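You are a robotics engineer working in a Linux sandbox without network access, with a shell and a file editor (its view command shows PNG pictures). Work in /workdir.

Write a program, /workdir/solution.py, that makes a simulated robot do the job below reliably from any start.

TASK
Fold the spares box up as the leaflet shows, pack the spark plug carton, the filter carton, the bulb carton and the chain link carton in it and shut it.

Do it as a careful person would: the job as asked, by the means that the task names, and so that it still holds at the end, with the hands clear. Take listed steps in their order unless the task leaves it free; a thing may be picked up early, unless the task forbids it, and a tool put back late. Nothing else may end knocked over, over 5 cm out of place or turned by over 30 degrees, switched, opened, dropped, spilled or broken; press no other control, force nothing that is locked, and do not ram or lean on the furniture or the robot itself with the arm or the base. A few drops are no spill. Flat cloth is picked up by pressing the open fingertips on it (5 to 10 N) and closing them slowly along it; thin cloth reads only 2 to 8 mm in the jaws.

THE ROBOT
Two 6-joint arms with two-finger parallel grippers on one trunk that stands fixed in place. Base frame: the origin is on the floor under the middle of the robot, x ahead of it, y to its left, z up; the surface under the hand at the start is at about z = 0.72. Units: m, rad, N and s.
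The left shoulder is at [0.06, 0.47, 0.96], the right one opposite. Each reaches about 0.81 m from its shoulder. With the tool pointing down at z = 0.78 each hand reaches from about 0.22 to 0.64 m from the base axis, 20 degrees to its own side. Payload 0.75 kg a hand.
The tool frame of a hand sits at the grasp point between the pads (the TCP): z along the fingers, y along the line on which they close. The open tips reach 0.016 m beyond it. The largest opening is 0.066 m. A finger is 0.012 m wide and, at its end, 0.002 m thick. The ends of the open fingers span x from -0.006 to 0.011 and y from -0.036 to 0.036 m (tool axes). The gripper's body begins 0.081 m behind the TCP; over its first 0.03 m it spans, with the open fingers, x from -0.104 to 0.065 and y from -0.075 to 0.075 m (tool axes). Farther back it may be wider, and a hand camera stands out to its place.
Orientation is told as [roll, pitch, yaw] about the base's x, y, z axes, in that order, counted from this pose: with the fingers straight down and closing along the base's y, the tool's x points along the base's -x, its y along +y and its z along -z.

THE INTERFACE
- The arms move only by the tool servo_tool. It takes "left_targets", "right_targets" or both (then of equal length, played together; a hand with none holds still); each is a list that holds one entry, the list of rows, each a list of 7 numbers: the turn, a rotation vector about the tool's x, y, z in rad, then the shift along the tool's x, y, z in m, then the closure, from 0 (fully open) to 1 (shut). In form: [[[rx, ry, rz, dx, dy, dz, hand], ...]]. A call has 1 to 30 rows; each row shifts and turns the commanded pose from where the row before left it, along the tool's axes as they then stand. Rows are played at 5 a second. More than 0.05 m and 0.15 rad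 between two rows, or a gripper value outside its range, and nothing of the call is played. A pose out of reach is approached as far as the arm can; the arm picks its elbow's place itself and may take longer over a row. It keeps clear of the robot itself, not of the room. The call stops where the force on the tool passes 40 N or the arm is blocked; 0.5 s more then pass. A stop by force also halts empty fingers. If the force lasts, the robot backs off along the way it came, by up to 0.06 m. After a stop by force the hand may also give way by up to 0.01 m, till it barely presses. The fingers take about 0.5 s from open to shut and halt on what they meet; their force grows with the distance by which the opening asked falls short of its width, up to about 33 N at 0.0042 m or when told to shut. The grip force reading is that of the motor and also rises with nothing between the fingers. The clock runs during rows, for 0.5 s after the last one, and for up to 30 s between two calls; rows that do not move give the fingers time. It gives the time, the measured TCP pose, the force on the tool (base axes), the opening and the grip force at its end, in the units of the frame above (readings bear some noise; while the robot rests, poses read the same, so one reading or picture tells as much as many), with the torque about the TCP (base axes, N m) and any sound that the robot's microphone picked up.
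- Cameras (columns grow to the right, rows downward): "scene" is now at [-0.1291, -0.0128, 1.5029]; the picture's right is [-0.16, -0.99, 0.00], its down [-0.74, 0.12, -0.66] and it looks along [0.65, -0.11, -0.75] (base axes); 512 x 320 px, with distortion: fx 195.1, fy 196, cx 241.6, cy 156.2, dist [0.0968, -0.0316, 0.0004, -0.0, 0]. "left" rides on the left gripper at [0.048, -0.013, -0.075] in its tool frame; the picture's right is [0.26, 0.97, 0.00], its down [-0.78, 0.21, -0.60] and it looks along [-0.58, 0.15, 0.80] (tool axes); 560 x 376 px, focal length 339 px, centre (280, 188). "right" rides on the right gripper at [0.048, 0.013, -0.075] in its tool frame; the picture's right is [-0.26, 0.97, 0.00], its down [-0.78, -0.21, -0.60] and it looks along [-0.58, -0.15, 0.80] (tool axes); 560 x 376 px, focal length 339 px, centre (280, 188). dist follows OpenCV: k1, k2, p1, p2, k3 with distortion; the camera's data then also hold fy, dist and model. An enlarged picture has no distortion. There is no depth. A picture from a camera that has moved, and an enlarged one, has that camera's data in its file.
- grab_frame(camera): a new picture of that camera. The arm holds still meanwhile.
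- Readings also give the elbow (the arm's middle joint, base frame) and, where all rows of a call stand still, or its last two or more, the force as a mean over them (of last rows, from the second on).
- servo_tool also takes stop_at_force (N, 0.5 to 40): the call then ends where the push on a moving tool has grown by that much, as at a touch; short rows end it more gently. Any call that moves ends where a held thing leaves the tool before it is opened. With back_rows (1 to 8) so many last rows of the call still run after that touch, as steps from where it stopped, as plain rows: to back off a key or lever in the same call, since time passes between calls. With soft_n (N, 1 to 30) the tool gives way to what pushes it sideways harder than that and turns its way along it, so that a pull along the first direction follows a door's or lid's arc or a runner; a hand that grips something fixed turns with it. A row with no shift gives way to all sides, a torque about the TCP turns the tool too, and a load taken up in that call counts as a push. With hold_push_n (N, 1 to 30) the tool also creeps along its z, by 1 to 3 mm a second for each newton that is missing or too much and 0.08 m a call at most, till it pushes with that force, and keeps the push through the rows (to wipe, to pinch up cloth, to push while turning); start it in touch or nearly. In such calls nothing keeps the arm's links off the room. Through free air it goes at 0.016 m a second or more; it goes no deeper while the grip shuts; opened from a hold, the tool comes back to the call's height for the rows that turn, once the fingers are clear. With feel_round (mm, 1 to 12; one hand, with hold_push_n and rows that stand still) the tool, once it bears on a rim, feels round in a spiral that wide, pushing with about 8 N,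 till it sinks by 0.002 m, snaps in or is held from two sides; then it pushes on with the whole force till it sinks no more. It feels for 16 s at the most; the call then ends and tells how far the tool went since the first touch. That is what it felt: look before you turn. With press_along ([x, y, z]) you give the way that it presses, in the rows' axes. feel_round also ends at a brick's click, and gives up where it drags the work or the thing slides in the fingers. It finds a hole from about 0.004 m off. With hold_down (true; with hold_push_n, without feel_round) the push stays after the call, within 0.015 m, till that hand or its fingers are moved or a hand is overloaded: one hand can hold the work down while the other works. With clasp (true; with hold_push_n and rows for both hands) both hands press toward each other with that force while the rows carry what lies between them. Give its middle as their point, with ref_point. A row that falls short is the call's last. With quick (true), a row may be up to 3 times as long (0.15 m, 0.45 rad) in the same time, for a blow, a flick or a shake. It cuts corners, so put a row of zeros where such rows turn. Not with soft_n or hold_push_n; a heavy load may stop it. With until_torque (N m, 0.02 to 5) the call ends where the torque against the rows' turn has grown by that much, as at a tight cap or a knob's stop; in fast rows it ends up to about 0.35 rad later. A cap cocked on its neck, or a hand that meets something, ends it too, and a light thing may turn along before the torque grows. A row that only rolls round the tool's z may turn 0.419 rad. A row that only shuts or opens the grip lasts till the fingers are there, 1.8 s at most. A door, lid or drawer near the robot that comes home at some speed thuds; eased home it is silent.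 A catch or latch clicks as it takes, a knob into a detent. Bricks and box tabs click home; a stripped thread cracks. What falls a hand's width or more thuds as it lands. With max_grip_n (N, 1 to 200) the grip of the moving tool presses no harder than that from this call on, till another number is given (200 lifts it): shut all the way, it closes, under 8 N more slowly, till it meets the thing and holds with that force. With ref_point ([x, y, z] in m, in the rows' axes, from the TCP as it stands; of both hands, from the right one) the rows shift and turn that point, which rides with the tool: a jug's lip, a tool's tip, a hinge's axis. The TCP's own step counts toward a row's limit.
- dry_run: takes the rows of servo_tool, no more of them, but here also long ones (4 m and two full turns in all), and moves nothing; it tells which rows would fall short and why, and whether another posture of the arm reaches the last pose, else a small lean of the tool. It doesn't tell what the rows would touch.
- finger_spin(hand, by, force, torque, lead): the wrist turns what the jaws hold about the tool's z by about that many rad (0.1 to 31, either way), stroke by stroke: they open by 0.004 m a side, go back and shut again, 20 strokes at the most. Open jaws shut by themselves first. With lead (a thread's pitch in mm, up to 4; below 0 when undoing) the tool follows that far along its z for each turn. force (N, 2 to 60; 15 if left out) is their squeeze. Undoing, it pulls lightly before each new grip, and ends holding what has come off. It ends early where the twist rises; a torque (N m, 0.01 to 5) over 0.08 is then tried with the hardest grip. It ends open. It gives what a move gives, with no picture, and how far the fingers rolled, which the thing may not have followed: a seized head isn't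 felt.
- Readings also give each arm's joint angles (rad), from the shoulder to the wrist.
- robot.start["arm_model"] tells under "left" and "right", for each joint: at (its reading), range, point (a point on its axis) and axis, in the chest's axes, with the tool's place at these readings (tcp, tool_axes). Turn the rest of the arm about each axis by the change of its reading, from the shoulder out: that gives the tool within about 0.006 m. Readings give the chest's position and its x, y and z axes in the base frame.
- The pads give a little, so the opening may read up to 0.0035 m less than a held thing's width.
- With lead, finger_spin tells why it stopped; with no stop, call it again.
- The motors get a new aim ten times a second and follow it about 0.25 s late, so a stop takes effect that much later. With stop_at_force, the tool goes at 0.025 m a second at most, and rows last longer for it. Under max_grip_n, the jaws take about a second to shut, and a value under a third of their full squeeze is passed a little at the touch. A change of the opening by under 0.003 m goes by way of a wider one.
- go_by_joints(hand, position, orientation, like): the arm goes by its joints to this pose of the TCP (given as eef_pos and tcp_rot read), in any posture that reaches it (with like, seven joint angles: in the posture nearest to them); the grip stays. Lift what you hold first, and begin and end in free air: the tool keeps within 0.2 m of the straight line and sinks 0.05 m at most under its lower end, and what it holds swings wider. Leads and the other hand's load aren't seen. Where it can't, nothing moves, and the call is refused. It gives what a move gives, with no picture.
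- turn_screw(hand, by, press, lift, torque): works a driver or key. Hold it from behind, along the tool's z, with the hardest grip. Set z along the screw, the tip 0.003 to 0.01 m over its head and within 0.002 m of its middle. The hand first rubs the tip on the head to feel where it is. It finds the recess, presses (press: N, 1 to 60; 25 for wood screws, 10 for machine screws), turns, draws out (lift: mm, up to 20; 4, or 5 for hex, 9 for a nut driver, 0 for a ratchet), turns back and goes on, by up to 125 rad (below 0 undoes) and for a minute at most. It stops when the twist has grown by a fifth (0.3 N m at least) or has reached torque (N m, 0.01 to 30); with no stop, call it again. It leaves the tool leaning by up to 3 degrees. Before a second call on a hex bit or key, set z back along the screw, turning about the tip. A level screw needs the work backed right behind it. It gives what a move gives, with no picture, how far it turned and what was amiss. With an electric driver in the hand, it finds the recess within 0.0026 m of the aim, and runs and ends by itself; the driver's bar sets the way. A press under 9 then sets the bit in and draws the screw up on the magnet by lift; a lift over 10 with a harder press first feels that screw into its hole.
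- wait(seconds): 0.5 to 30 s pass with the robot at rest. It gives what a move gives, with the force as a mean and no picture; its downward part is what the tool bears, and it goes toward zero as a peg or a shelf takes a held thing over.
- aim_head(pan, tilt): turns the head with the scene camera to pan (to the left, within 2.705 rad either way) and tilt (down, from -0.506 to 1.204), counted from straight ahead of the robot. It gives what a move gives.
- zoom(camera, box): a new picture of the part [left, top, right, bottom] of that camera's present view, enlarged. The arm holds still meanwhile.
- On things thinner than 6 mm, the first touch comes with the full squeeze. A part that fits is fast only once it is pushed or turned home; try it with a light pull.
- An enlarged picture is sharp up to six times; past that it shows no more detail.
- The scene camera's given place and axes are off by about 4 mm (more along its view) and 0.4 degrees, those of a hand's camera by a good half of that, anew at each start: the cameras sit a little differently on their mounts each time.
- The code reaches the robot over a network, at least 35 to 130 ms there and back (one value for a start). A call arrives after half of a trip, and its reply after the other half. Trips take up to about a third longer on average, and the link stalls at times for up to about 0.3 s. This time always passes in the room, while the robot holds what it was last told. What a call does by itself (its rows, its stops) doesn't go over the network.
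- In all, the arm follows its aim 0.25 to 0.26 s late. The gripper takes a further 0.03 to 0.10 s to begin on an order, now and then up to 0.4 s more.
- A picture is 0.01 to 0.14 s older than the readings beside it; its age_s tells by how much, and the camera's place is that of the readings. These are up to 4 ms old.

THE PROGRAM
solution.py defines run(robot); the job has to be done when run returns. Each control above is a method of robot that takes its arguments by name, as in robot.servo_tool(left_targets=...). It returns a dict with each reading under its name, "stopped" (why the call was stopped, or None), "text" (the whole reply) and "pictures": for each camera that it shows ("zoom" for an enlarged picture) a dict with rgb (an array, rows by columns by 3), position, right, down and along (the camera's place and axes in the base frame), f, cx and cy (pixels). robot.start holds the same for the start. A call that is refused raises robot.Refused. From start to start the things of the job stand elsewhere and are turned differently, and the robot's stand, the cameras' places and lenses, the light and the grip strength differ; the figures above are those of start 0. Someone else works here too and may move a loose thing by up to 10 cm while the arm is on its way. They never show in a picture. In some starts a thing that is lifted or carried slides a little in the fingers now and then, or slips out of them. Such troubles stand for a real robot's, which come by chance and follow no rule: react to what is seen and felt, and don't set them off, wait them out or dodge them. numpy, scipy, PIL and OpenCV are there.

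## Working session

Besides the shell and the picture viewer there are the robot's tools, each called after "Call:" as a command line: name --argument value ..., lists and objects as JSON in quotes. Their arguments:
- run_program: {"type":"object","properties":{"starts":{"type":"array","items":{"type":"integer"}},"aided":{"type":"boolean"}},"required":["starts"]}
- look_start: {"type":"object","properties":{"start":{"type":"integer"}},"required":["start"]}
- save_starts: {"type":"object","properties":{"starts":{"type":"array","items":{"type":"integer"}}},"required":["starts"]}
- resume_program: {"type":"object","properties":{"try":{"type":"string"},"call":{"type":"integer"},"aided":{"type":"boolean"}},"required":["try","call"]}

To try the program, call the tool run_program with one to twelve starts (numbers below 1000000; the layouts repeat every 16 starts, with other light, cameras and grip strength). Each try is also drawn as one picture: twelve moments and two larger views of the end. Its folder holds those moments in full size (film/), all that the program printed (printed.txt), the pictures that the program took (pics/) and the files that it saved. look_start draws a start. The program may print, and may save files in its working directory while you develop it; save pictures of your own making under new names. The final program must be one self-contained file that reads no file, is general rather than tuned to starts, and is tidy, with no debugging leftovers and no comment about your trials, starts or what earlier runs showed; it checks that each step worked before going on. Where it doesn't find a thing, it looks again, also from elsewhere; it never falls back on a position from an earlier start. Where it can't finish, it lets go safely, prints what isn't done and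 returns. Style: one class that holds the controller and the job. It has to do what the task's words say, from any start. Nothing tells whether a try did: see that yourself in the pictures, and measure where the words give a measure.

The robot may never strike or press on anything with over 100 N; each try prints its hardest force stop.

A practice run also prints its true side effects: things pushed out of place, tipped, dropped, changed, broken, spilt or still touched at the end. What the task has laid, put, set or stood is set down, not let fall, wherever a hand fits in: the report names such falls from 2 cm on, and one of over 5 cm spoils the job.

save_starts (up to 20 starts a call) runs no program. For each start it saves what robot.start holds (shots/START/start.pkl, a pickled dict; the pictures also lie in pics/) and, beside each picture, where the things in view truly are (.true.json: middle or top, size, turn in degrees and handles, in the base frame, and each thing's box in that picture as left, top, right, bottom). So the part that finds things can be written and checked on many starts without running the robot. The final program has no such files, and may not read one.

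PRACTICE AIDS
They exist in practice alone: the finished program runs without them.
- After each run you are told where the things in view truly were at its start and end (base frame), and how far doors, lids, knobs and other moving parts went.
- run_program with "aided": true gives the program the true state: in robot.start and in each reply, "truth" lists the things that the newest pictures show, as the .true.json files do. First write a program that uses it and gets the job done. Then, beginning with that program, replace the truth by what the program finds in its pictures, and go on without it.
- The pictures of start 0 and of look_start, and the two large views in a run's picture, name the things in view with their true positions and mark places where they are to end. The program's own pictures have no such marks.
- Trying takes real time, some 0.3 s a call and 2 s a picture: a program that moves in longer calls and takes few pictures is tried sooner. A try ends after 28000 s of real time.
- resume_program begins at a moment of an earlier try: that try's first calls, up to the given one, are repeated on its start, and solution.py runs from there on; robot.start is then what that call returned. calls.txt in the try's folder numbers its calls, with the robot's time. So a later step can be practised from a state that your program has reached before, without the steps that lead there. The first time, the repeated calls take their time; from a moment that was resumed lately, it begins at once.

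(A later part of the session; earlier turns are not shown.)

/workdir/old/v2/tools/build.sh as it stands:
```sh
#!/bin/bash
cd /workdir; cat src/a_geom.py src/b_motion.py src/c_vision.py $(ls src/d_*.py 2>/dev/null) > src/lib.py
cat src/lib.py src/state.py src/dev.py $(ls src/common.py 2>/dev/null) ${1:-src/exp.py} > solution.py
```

```bash
cd /workdir && ls && ls src tools old && wc -l src/*.py && cat tools/build.sh
```

```text
old
pics
runs
shots
solution.py
src
start0
tmp
tools
old:
e1.py
e2.py
e3.py
r059
r060
r061
r062
r063
r064
room_search.py
v2
x.py

src:
a_geom.py
b_motion.py
c_vision.py
common.py
d_plan.py
dev.py
e_moves.py
exp.py
f_job.py
g_pack.py
kin.py
lib.py
state.py

tools:
all.sh
build.sh
cal1.py
cal2.py
calls.py
colours.py
cv.py
ed.py
end.py
geom.py
ident.py
keep.py
keepfit.py
last.sh
lg.sh
looks.py
maps.py
mock.py
mont.py
mv.py
oor.py
ortho.py
ov.py
press.py
pry.py
rect.py
rectg.py
resume.py
rf.py
rooms.py
sh.sh
show.py
st.py
starts.py
sv.py
t_cal.py
t_cart.py
t_field.py
t_find.py
t_meas.py
t_survey.py
t_wb.py
top.py
where.py
z.py
   435 src/a_geom.py
   142 src/b_motion.py
   359 src/c_vision.py
   256 src/common.py
   126 src/d_plan.py
   122 src/dev.py
   172 src/e_moves.py
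     3 src/exp.py
   242 src/f_job.py
   170 src/g_pack.py
    62 src/kin.py
  1646 src/lib.py
     1 src/state.py
  3736 total
#!/bin/bash
cd /workdir; cat src/[a-h]_*.py > src/lib.py
cat src/lib.py src/state.py src/dev.py ${1:-src/exp.py} > solution.py
```

```bash
cd /workdir && cat src/a_geom.py src/b_motion.py
```

```text
"""Fold the spares box, pack the four cartons in it and shut it.

Lengths are in mm, forces in N. Joint angles are in rad, all other angles in degrees.
The box frame lies on the bench under the middle of the box's floor: y runs toward the lid.
"""
import re
import time
from collections import Counter, namedtuple
from contextlib import suppress
from functools import partial
from itertools import product

import cv2
import numpy as np
from scipy.ndimage import gaussian_filter
from scipy.spatial import cKDTree
from scipy.spatial.transform import Rotation

ARMS = ('left', 'right')
BENCH_Z = 720.0
BENCH = np.array([1030.0, 400])
LEAFLET = np.array([420.0, 193, 265])
CARD = 2.8
CARD_COLOUR = np.array([1, 0.83, 0.59])
OPEN = 66.0
ONE_CARD, DOUBLE_WALL = (1, 10), (6, 13)  # what the jaws read when they hold these
GOOD_FIT = 400  # about so many marks on the box's edges must match for a look to count
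BITE = 21  # how far the jaws reach over a flap's edge
SETTING = 10  # seconds for which a crease is held

# For each carton: its size, its range of hues, and its place in the box.
CARTONS = {'filter': ((60, 32, 22), (203, 235), (-46, 2)),
           'spark plug': ((85, 24, 22), (36, 70), (49, 8)),
           'bulb': ((45, 28, 20), (-10, 14), (3, 33)),
           'chain link': ((40, 30, 18), (95, 148), (3, -17))}

SHOULDER = {'left': np.array([60.0, 470, 960]), 'right': np.array([60.0, -470, 960])}
UPPER_ARM, UPPER_ARM_SKEW, FOREARM, HAND = 305.85, 0.19595, 300.0, 199.7
HOME = {'left': np.array([330.0, 400, 1000]), 'right': np.array([330.0, -580, 1020])}
TIP = np.array([2.5, 0, 16])
SIGHT = {'left': np.array([-0.46, 0.13, 0.88]), 'right': np.array([-0.46, -0.13, 0.88])}
LIMITS = np.array([[-3.05, -1.81, 0.25, -3.05, -1.83, -3.05], [3.05, 1.22, 3.1, 3.05, 2.19, 3.05]])
EASY = np.array([[-3.0, -1.8, 0.45, -2.2, 0.27, -3.0], [3.0, 1.2, 2.9, 2.2, 2.1, 3.0]])
DEAD_BAND = np.array([3.1, 10.6, 6.8, 1.0, 2.0, 5.9]) / 1000
STIFFNESS = np.array([70, 440, 380, 60, 60, 20]) * 1000.0

BODY = np.array([[(-300, -1, 785), (165, 600, 833)], [(-100, 390, 800), (140, 550, 1010)]])

Goal = namedtuple('Goal', 'pose opening wrench', defaults=(OPEN, np.zeros(6)))
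Stroke = namedtuple('Stroke', 'goals speed rest hold width arm retreat hauls', defaults=(100, 0, 0, None, 'right', None, False))
View = namedtuple('View', 'camera rgb f centre joints place')
Carton = namedtuple('Carton', 'frame size')
Task = namedtuple('Task', 'name ways outcome focus rests lifts_lid', defaults=([], False))
Panel = namedtuple('Panel', 'parent hinge outward outline')


def sin(degrees):
    return np.sin(np.radians(degrees))


def cos(degrees):
    return np.cos(np.radians(degrees))


def bearing(v):
    return np.degrees(np.arctan2(v[1], v[0]))


def unit(v):
    v = np.asarray(v, float)
    return v / np.linalg.norm(v, axis=-1, keepdims=True)


def turn(vector):
    """Rotation matrix of a rotation vector in rad."""
    return cv2.Rodrigues(np.asarray(vector, float))[0]


def turn_y(angle):
    return turn([0, angle, 0])


def turn_z(angle):
    return turn([0, 0, angle])


def about(axis, degrees):
    return turn(unit(axis) * np.radians(degrees))


def pose(position, axes):
    result = np.eye(4)
    result[:3, :3], result[:3, 3] = axes, position
    return result


def carry(frames, points):
    """Points carried by a frame, or by each of a row of frames."""
    origins = frames[:3, 3] if frames.ndim == 2 else frames[:, None, :3, 3]
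    return np.asarray(points, float) @ np.swapaxes(frames[..., :3, :3], -1, -2) + origins


def seen_from(frame, points):
    return (points - frame[:3, 3]) @ frame[:3, :3]


def standing(places):
    """The frames of things that stand on the bench at x, y, yaw."""
    places = np.asarray(places, float)
    frames = np.zeros(places.shape[:-1] + (4, 4)) + pose([0, 0, BENCH_Z], np.eye(3))
    frames[..., 0, 0] = frames[..., 1, 1] = cos(places[..., 2])
    frames[..., 0, 1], frames[..., 1, 0] = -sin(places[..., 2]), sin(places[..., 2])
    frames[..., :2, 3] = places[..., :2]
    return frames


def grid(*ranges):
    return np.stack(np.meshgrid(*ranges, indexing='ij'), -1).reshape(-1, len(ranges)).astype(float)


def corners(size):
    return size * grid([-0.5, 0.5], [-0.5, 0.5], [0, 1])


def shifted(x, y, z):
    return pose([x, y, z], np.eye(3))


def search(score, guess, spans, count, rounds=3):
    """The best values within `spans` of a guess and their score, by ever finer grids."""
    spans = np.array(spans, float)
    for _ in range(rounds):
        trials = guess + spans * grid(*[np.linspace(-1, 1, 2 * n + 1) for n in np.broadcast_to(count, len(spans))])
        scores = np.concatenate([score(part) for part in np.array_split(trials, 1 + len(trials) // 2000)])
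        guess, spans, count = trials[scores.argmax()], spans * 1.3 / count, 4
    return guess, scores.max()


def step_between(a, b):
    """Rotation vector and shift, in the axes of pose a, that lead to pose b."""
    step = np.linalg.inv(a) @ b
    return Rotation.from_matrix(step[:3, :3]).as_rotvec(), step[:3, 3]


def hand_axes(closing, toward=0.0, lean=0.0):
    """Axes of a hand whose y has the bearing `closing`, then leant toward a bearing."""
    upright = about([0, 0, 1], closing - 90) @ np.diag([-1.0, 1, -1])
    return about([-sin(toward), cos(toward), 0], lean) @ upright


def arm_chain(arm, q):
    """A point on and the axis of each joint, and the pose of the point between the fingertips."""
    waist = turn_z(q[0])
    elbow = SHOULDER[arm] + (waist @ turn_y(q[1] + UPPER_ARM_SKEW))[:, 2] * UPPER_ARM
    forearm = waist @ turn_y(q[1] + q[2]) @ turn_z(q[3])
    wrist = elbow + forearm[:, 2] * FOREARM
    hand = forearm @ turn_y(q[4]) @ turn_z(q[5])
    points = np.array([SHOULDER[arm], SHOULDER[arm], elbow, wrist, wrist, wrist])
    axes = np.array([waist[:, 2], waist[:, 1], waist[:, 1], forearm[:, 2], forearm[:, 1], hand[:, 2]])
    return points, axes, pose(wrist + hand @ (TIP + [0, 0, HAND]), hand)


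def tip_pose(arm, q):
    return arm_chain(arm, q)[2]


def tcp_pose(arm, q):
    return tip_pose(arm, q) @ pose(-TIP, np.eye(3))


def jacobian(arm, q):
    points, axes, tip = arm_chain(arm, q)
    return np.vstack([np.cross(axes, tip[:3, 3] - points).T, axes.T])


def sag(arm, q):
    """How far the arm's own weight pulls each joint from its command."""
    points, axes, tip = arm_chain(arm, q)
    hand = tip[:3, :3] @ [-17, 0, 100]
    forearm = hand + 2.26 * (points[3] - points[2])
    levers = np.array([hand, forearm + 2.81 * (points[2] - points[1]), forearm, hand, hand, hand])
    return (axes * np.cross(levers, [0, 0, -1])).sum(1) * [0, 1.6, 1.6, 16, 5.9, 0] / 1e5


def solve_arm(arm, tips):
    """Joint angles for fingertip poses. Out of reach, the elbow comes out beyond its limit."""
    axes = tips[..., :3, :3]
    wrist = tips[..., :3, 3] - axes @ (TIP + [0, 0, HAND]) - SHOULDER[arm]
    bend = np.arccos(np.clip(((wrist ** 2).sum(-1) - UPPER_ARM ** 2 - FOREARM ** 2) / (2 * UPPER_ARM * FOREARM), -1, 1))
    waist = np.arctan2(wrist[..., 1], wrist[..., 0])
    pitch = (np.arctan2(np.hypot(wrist[..., 0], wrist[..., 1]), wrist[..., 2]) + bend
             - np.arctan2(FOREARM * np.sin(bend), UPPER_ARM + FOREARM * np.cos(bend)))
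    cos_waist, sin_waist, cos_pitch, sin_pitch = (f(a)[..., None] for a in (waist, pitch) for f in (np.cos, np.sin))
    out = cos_waist * axes[..., 0, :] + sin_waist * axes[..., 1, :]
    x = cos_pitch * out - sin_pitch * axes[..., 2, :]
    y = cos_waist * axes[..., 1, :] - sin_waist * axes[..., 0, :]
    z = sin_pitch * out + cos_pitch * axes[..., 2, :]
    return np.stack([waist, pitch - bend - UPPER_ARM_SKEW, bend + UPPER_ARM_SKEW, np.arctan2(y[..., 2], x[..., 2]),
                     np.arccos(np.clip(z[..., 2], -1, 1)), np.arctan2(z[..., 1], -z[..., 0])], -1)


def hand_points():
    """Points on the hand's surface, from between the fingertips, and how each moves with the opening."""
    def taper(first, last, count):
        return [(x, y, z) for z, x0, x1, y0, y1 in np.linspace(first, last, count)
                for x in np.linspace(x0, x1, 2 + int((x1 - x0) / 30)) for y in np.linspace(y0, y1, 2 + int((y1 - y0) / 30))]

    finger = np.array(taper((0, -5, 5, 0, 2), (-53, -24, 16, 0, 24), 7) + taper((-68, -29, 24, 0, 26), (-89, -26, 22, 0, 26), 2))
    body = (taper((-89, -24, 18, -75, 75), (-119, -24, 18, -75, 75), 3) + taper((-88, 20, 62, -25, 25), (-115, 20, 62, -25, 25), 2)
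            + taper((-113, -114, -30, -25, 25), (-152, -110, -30, -25, 25), 3)
            + taper((-135, -30, 25, -32, 32), (-230, -24, 25, -30, 30), 5))
    points = np.vstack([finger, finger * [1, -1, 1], body])
    return points, np.outer(np.repeat([0.5, -0.5, 0], [len(finger), len(finger), len(body)]), [0, 1, 0])


HAND_POINTS, HAND_SPREAD = hand_points()


def hand_cloud(goal):
    return carry(goal.pose, HAND_POINTS + goal.opening * HAND_SPREAD)


def block_gap(points, low, high):
    """Distance of points from a block; below zero inside it."""
    beyond = np.maximum(low - points, points - high)
    return np.linalg.norm(np.maximum(beyond, 0), axis=-1) + np.minimum(beyond.max(-1), 0)


def body_gap(points):
    """Least distance of points from the robot's plate and shoulders."""
    mirrored = np.stack([points[..., 0], np.abs(points[..., 1]), points[..., 2]], -1)
    return np.min([block_gap(mirrored, low, high).min(-1) for low, high in BODY], 0)


def box_panels():
    """The blank's panels; each outline begins and ends on the panel's hinge."""
    def across(half):
        return half + [(-x, y) for x, y in reversed(half)]

    slot = [(29.5, -67.4), (29.5, -63.4), (65.5, -63.4), (65.5, -67.4)]
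    table = {
        'floor': (None, (0, 1), across([(86.6, -71.6), (86.6, 71.6)])),
        'front': ('floor', (0, -1), across([(87.6, -71.6), (87.6, -119.6)])),
        'rim': ('front', (0, -1), across([(83.6, -119.6), (83.6, -126.5)])),
        'inner': ('rim', (0, -1), across([(83.7, -126.5), (80.7, -172.7), (64, -172.7), (63.5, -175.7),
                                          (31.5, -175.7), (31, -172.7)])),
        'back': ('floor', (0, 1), across([(86.5, 71.6), (86.5, 119.6)])),
        'lid': ('back', (0, 1), across([(82.3, 119.6), (82.3, 252.5)])),
        'tuck': ('lid', (0, 1), across([(76.7, 252.5), (65.7, 291.2)]))}
    for s in (1, -1):
        halves = {
            'side': ('floor', (s, 0), [(86.6, -68.4), (134.2, -68.4), (134.2, 68.4), (86.6, 68.4)]),
            'front ear': (('side', s), (0, -1), [(89.3, -68.4), (89.3, -128.6), (122.3, -128.6),
                                                 (132.3, -109), (132.3, -68.4)]),
            'back ear': (('side', s), (0, 1), [(89.3, 68.4), (89.3, 123), (122.2, 123), (132.3, 103.2),
                                               (132.3, 68.4)]),
            'wing': ('lid', (s, 0), [(82.3, 125), (91, 127), (98.7, 132.4), (107.3, 142.5), (121.7, 168.3),
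                                     (121.7, 229.9), (82.3, 244.7)])}
        for name, (parent, outward, outline) in halves.items():
            table[name, s] = (parent, outward, [(s * x, y) for x, y in outline])
    panels = {}
    for name, (parent, outward, outline) in table.items():
        outline = np.array([(x, y, CARD / 2) for x, y in outline])
        panels[name] = Panel(parent, outline[0], np.array([*outward, 0.0]), outline)
    return panels, [np.array([(s * x, y, CARD / 2) for x, y in slot]) for s in (1, -1)]


PANELS, SLOTS = box_panels()
NAMES = list(PANELS)
EARS = {'front ear': -1, 'back ear': 1}
FLOOR_RESTS = [(x, y, 0) for x in (-60, 60) for y in (-55, 55)]
LID_RESTS = [(-70, 240, 0), (70, 240, 0)]
OVER_LID = [(s * x, y, 90) for x, y in ((122, 168), (122, 230), (66, 291)) for s in (1, -1)]

# Layout of the estimate: the box's x, y and yaw, its hinges, the joints' offsets, the cameras' mounts.
PLACE = slice(0, 3)
HINGE = {name: 2 + k for k, name in enumerate(NAMES) if k}
OFFSETS = {'left': slice(17, 23), 'right': slice(23, 29)}
MOUNT = {'left': slice(29, 35), 'right': slice(35, 41), 'scene': slice(41, 47)}
ESTIMATE_SIZE = 47

# The folds that are measured, and which of them are sought together. The narrow rim goes with the inner wall.
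FOLDS = {name: np.eye(ESTIMATE_SIZE)[index] for name, index in HINGE.items()}
FOLDS['inner'] = (FOLDS.pop('rim') + FOLDS['inner']) / 2
FOLD_GROUPS = [('front', 'inner'), ('back', 'lid')] + [(name,) for name in list(FOLDS)[4:]]
SHUT_FRONT = {'front': 90, 'rim': 80, 'inner': 100, **{(name, s): 89 for name in ('side', *EARS) for s in (1, -1)}}


def folded(estimate, angles):
    result = estimate.copy()
    result[[HINGE[name] for name in angles]] = list(angles.values())
    return result


def box_frame(estimate):
    return standing(estimate[PLACE])


def hinged(name, angle):
    """The frame that folds a panel about its hinge."""
    panel = PANELS[name]
    fold = about([panel.outward[1], -panel.outward[0], 0], angle)
    return pose(panel.hinge - fold @ panel.hinge, fold)


def crease(name, along=0.0):
    """A frame on a panel's hinge in the flat blank, with x pointing outward."""
    panel = PANELS[name]
    across = np.abs(panel.outward)
    return pose(panel.hinge * across + across[[1, 0, 2]] * along + [0, 0, CARD / 2],
                about([0, 0, 1], bearing(panel.outward)))


def panel_frames(estimate):
    """For each panel, the frame that carries it from the flat blank to where it is."""
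    frames = {'floor': box_frame(estimate)}
    for name, index in HINGE.items():
        frames[name] = frames[PANELS[name].parent] @ hinged(name, estimate[index])
    return np.array(list(frames.values()))


def within(outline, points):
    """Which points lie, seen along z, inside an outline."""
    a, b = outline[:, None, :2], np.roll(outline, 1, 0)[:, None, :2]
    x, y = points[:, 0], points[:, 1]
    spans = (a[..., 1] > y) != (b[..., 1] > y)
    share = (y - a[..., 1]) / np.where(spans, b[..., 1] - a[..., 1], 1)
    return (spans & (x < a[..., 0] + share * (b[..., 0] - a[..., 0]))).sum(0) % 2 == 1


def edge_marks():
    """Points along the panels' edges: owner, place, outward normal, and the panel beyond (-1: none)."""
    marks = []
    loops = [(k, panel.outline) for k, panel in enumerate(PANELS.values())] + [(0, slot) for slot in SLOTS]
    for number, (owner, outline) in enumerate(loops):
        hole = number >= len(PANELS)
        for a, b in zip(outline, np.roll(outline, 1, 0)):
            length = np.linalg.norm(b - a)
            normal = np.cross(unit(b - a), [0, 0, 1])
            if within(outline, np.array([(a + b) / 2 + 0.3 * normal]))[0] != hole:
                normal = -normal
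            for along in np.linspace(3, length - 3, int(length / 4.5)) if length > 9 else []:
                point = a + along * unit(b - a)
                beyond = [k for k, panel in enumerate(PANELS.values())
                          if not hole and within(panel.outline, np.array([point + 0.5 * normal]))[0]]
                marks.append((owner, point, normal, beyond[0] if beyond else -1))
    return [np.array(column) for column in zip(*marks)]


MARK_OWNER, MARK_POINT, MARK_NORMAL, MARK_BEYOND = edge_marks()


def touch(point, axes, opening, finger=0.0, press=0.0):
    """A goal with the jaws' middle (finger 0) or one fingertip (1, -1) at a point, pressing down."""
    lever, force = finger * opening / 2 * axes[:, 1], np.array([0, 0, -press])
    return Goal(pose(point - lever, axes), opening, np.r_[force, np.cross(lever, force)])


def astride(frame, point, lean, opening, finger=0.0, press=0.0):
    """A goal that closes across a crease, at (outward, up) from it, leaning inward; finger 1 is the outer one."""
    return touch(carry(frame, [point[0], 0, point[1]]), frame[:3, :3] @ hand_axes(0, 180, lean), opening, finger, press)


def arc(angle, radius, skin=0.0):
    """The point (outward, up) on a flap folded by an angle, `skin` toward its outer face."""
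    return np.array([radius * cos(angle) + skin * sin(angle), radius * sin(angle) - skin * cos(angle)])


def flap(name, back):
    """The frame at the middle of a flap's crease, with the back wall raised by an angle, and the flap's length."""
    along, length = {'side': (0, 47.6), 'wing': (199, 39.4), 'tuck': (0, 38.7)}[name if name == 'tuck' else name[0]]
    return hinged('back', back) @ crease(name, along), length


def holding(name, back, fold, opening=0, out=0, press=0):
    """A goal with the jaws over the free edge of a flap that is folded by an angle."""
    frame, length = flap(name, back)
    return astride(frame, arc(fold, length - BITE + out), fold - 90, opening, 0, press)


def leaving(name, back, fold):
    """Goals that bring a held flap to where the box rests on its floor, and let go of it."""
    return [holding(name, back, fold, opening, out) for opening, out in ((0, 0), (30, 0), (30, 0), (30, 75))]


def placed(frame, goals, flip=0):
    """Goals carried by a frame, with the hand turned half round if flipped."""
    half_turn = pose([0, 0, 0], turn_z(np.pi * flip))
    return [Goal(frame @ goal.pose @ half_turn, goal.opening, (goal.wrench.reshape(2, 3) @ frame[:3, :3].T).ravel())
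            for goal in goals]


def by_arm(strokes):
    return {arm: [goal for stroke in strokes if stroke.arm == arm for goal in stroke.goals]
            for arm in ARMS if any(stroke.arm == arm for stroke in strokes)}


def sprung(angle):
    """Where a crease comes to rest after it has been held at an angle."""
    return 0.62 * angle - 4.3


def camera_pose(view, estimate):
    mount = estimate[MOUNT[view.camera]]
    error = pose(mount[3:], turn(mount[:3]))
    if view.camera == 'scene':
        return view.place @ error
    return tcp_pose(view.camera, view.joints[view.camera] + estimate[OFFSETS[view.camera]]) @ view.place @ error


def project(view, camera, points):
    local = (points - camera[:3, 3]) @ camera[:3, :3]
    return view.centre + view.f * local[..., :2] / np.maximum(local[..., 2:], 1.0)


def sample(image, pixels):
    """Colours at a 2D array of pixel places; NaN outside the picture."""
    pixels = pixels.astype(np.float32)
    return cv2.remap(image, pixels[..., 0], pixels[..., 1], cv2.INTER_LINEAR,
                     borderMode=cv2.BORDER_CONSTANT, borderValue=(np.nan,) * 4)


def largest_patch(mask):
    count, labels, stats, _ = cv2.connectedComponentsWithStats(mask.astype(np.uint8))
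    return labels == 1 + stats[1:, cv2.CC_STAT_AREA].argmax() if count > 1 else mask > 0


def on_panels(frames, owners, points):
    return np.einsum('nij,nj->ni', frames[owners, :3, :3], points) + frames[owners, :3, 3]


class Trouble(Exception):
    """A step could not be done."""


class BoxPacker:
    """Controls both arms and does the job."""

    def __init__(self, robot):
        self.robot = robot
        self.reply = robot.start
        self.scene = self.bench = self.leaflet = self.table_from = None
        self.cartons, self.balance = {}, {}
        self.fallen = set()
        self.clicks = 0
        self.tries = Counter()
        self.jolted = dict.fromkeys(ARMS, False)
        self.estimate = np.zeros(ESTIMATE_SIZE)
        self.trend = {arm: np.zeros(6) for arm in ARMS}
        self.sent, self.goal, self.aim = {}, {}, {}
        for arm in ARMS:
            self.rebase(arm, OPEN)

    # ---- Arms ----

    def read_joints(self, arm):
        mirror = -1 if arm == 'left' else 1
        return np.array(self.reply[arm + '_joint angles'])[[0, 1, 3, 4, 5, 6]] * [mirror, 1, 1, mirror, 1, mirror]

    def read_tcp(self, arm):
        axes = Rotation.from_euler('xyz', self.reply[arm + '_tcp_rot']).as_matrix() @ hand_axes(90)
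        return pose(1000 * np.array(self.reply[arm + '_eef_pos']), axes)

    def joints(self, arm):
        return self.read_joints(arm) + self.estimate[OFFSETS[arm]]

    def tip(self, arm):
        return tip_pose(arm, self.joints(arm))

    def opening(self, arm):
        return 1000 * self.reply[arm + '_opening']

    def lag(self, arm):
        """From where the fingertips should be to where they are."""
        return (self.tip(arm) - self.goal[arm].pose)[:3, 3]

    def rebase(self, arm, opening):
        """Go on from the measured pose, as the robot does after a stop."""
        self.sent[arm] = tcp_pose(arm, self.read_joints(arm) - sag(arm, self.joints(arm)))
        self.aim[arm] = self.joints(arm)
        self.goal[arm] = Goal(self.tip(arm), opening, np.zeros(6))

    def swing(self, arm, tip):
        """Go to a pose in free air by joints."""
        tcp = tip @ pose(-TIP, np.eye(3))
        angles = Rotation.from_matrix(tcp[:3, :3] @ hand_axes(90)).as_euler('xyz')
        self.reply = self.robot.go_by_joints(hand=arm, position=(tcp[:3, 3] / 1000).tolist(),
                                             orientation=angles.tolist())
        self.rebase(arm, self.goal[arm].opening)
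        self.sent[arm], self.jolted[arm] = tcp, False

    def spaced(self, arm, goals, speed):
        """The goal of each row on the way through some goals."""
        rows = []
        for a, b in zip((self.goal[arm], *goals), goals):
            rotation, shift = step_between(a.pose, b.pose)
            count = max(1, np.linalg.norm(shift) / (speed / 5), np.linalg.norm(rotation) / min(0.11, speed / 500),
                        abs(b.opening - a.opening) / 25, np.linalg.norm(b.wrench[:3] - a.wrench[:3]) / 6)
            rows += [Goal(a.pose @ pose(s * shift, turn(s * rotation)), a.opening + s * (b.opening - a.opening),
                          a.wrench + s * (b.wrench - a.wrench))
                     for s in np.linspace(0, 1, int(np.ceil(count - 1e-6)) + 1)[1:]]
        return rows

    def command(self, arm, goal, q):
        """The step to send for a goal, led by what friction, sag and the wanted push take from it."""
        give = jacobian(arm, q).T / STIFFNESS[:, None]
        change = q - self.aim[arm] + 0.1 * give @ (goal.wrench - self.goal[arm].wrench)
        self.trend[arm] = np.clip(self.trend[arm] + change / 0.002, -1, 1)
        lead = DEAD_BAND * self.trend[arm] + give @ goal.wrench - sag(arm, q)
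        before, self.sent[arm] = self.sent[arm], tcp_pose(arm, q - self.estimate[OFFSETS[arm]] + lead)
        self.goal[arm], self.aim[arm] = goal, q
        return step_between(before, self.sent[arm])

    def servo(self, arm, rows):
        self.reply = self.robot.servo_tool(**{arm + '_targets': [rows]})
        self.clicks += self.reply['text'].count('click')

    def go(self, arm, *goals, speed=150.0, rest=0):
        """Run an arm through some goals; False if they are out of reach, it is stopped, or it loses its hold."""
        goals = self.spaced(arm, goals, speed) + [goals[-1]] * rest
        q = solve_arm(arm, np.array([goal.pose for goal in goals]))
        low, high = np.minimum(LIMITS[0], self.aim[arm] - 0.02), np.maximum(LIMITS[1], self.aim[arm] + 0.02)
        if ((q < low) | (q > high) | (np.abs(np.diff([self.aim[arm], *q], axis=0)) > 1)).any():
            return False
        done = 0
        while done < len(goals):
            rows, numbers = [], []
            while done < len(goals) and len(rows) < 27:
                rotation, shift = self.command(arm, goals[done], q[done])
                parts = 1 + int(max(np.linalg.norm(rotation) / 0.148, np.linalg.norm(shift) / 49))
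                closure = np.clip(1 - goals[done].opening / OPEN, 0, 1)
                rows += [np.r_[rotation / parts, shift @ turn(rotation * n / parts) / (1000 * parts), closure].tolist()
                         for n in range(parts)]
                numbers += [done] * parts
                done += 1
            self.servo(arm, rows)
            if self.reply['stopped'] or 'out of reach' in self.reply['text']:
                self.rebase(arm, self.goal[arm].opening)
                self.jolted[arm] = True
                row = re.search(r'row (\d+).*left the tool', self.reply['stopped'] or '')
                if not row or self.opening(arm) < 1:
                    return False
                done = numbers[min(int(row.group(1)), len(rows)) - 1]  # a flap has only slid off an open finger
        return True

    def travel(self, arm, goal):
        """Go through free air with the joints turning evenly, arching over whatever is in the way."""
        first, last = self.aim[arm], solve_arm(arm, goal.pose)
        other, = set(ARMS) - {arm}
        things = cKDTree(np.vstack([carry(box_frame(self.estimate), self.box_points()), hand_cloud(self.goal[other])]))

        def route(lift, pull):
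            arch = np.array([0, -lift - pull, pull, 0, 0, 0])
            count = 2 + int((np.abs(last - first) / [0.07, 0.07, 0.1, 0.1, 0.1, 0.11]).max() + (2 * lift + pull) / 0.08)
            return [goal._replace(pose=tip_pose(arm, first + s * (last - first) + np.sin(np.pi * s) * arch))
                    for s in np.linspace(0, 1, count)[1:]]

        def air(goals):
            points = np.vstack([hand_cloud(step) for step in [self.goal[arm]] + goals])
            return min(45, things.query(points)[0].min(), self.clearance(points), body_gap(points) - 10,
                       points[:, 2].min() - BENCH_Z)

        routes = [route(lift, pull) for pull in (0, 0.3) for lift in (0, 0.12, 0.25, 0.4)]
        arrived = self.go(arm, *max(routes, key=lambda goals: air(goals) - 0.2 * len(goals)), speed=240)
        if arrived and (self.jolted[arm] or np.linalg.norm(self.lag(arm)) > 12):
            with suppress(self.robot.Refused):
                self.swing(arm, goal.pose)
        return arrived

    def rise(self, arm, opening=None):
        """Let go of whatever the hand holds and take it up and away."""
        now = self.goal[arm].pose
        loose = Goal(shifted(0, 0, 2) @ now, opening or min(OPEN, self.opening(arm) + 20))
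        self.go(arm, loose, rest=2)
        return any(self.go(arm, loose._replace(pose=shifted(0, 0, up) @ now @ shifted(0, 0, -back)), speed=90)
                   for back, up in ((20, 90), (60, 50), (90, 0), (40, 0)))
```

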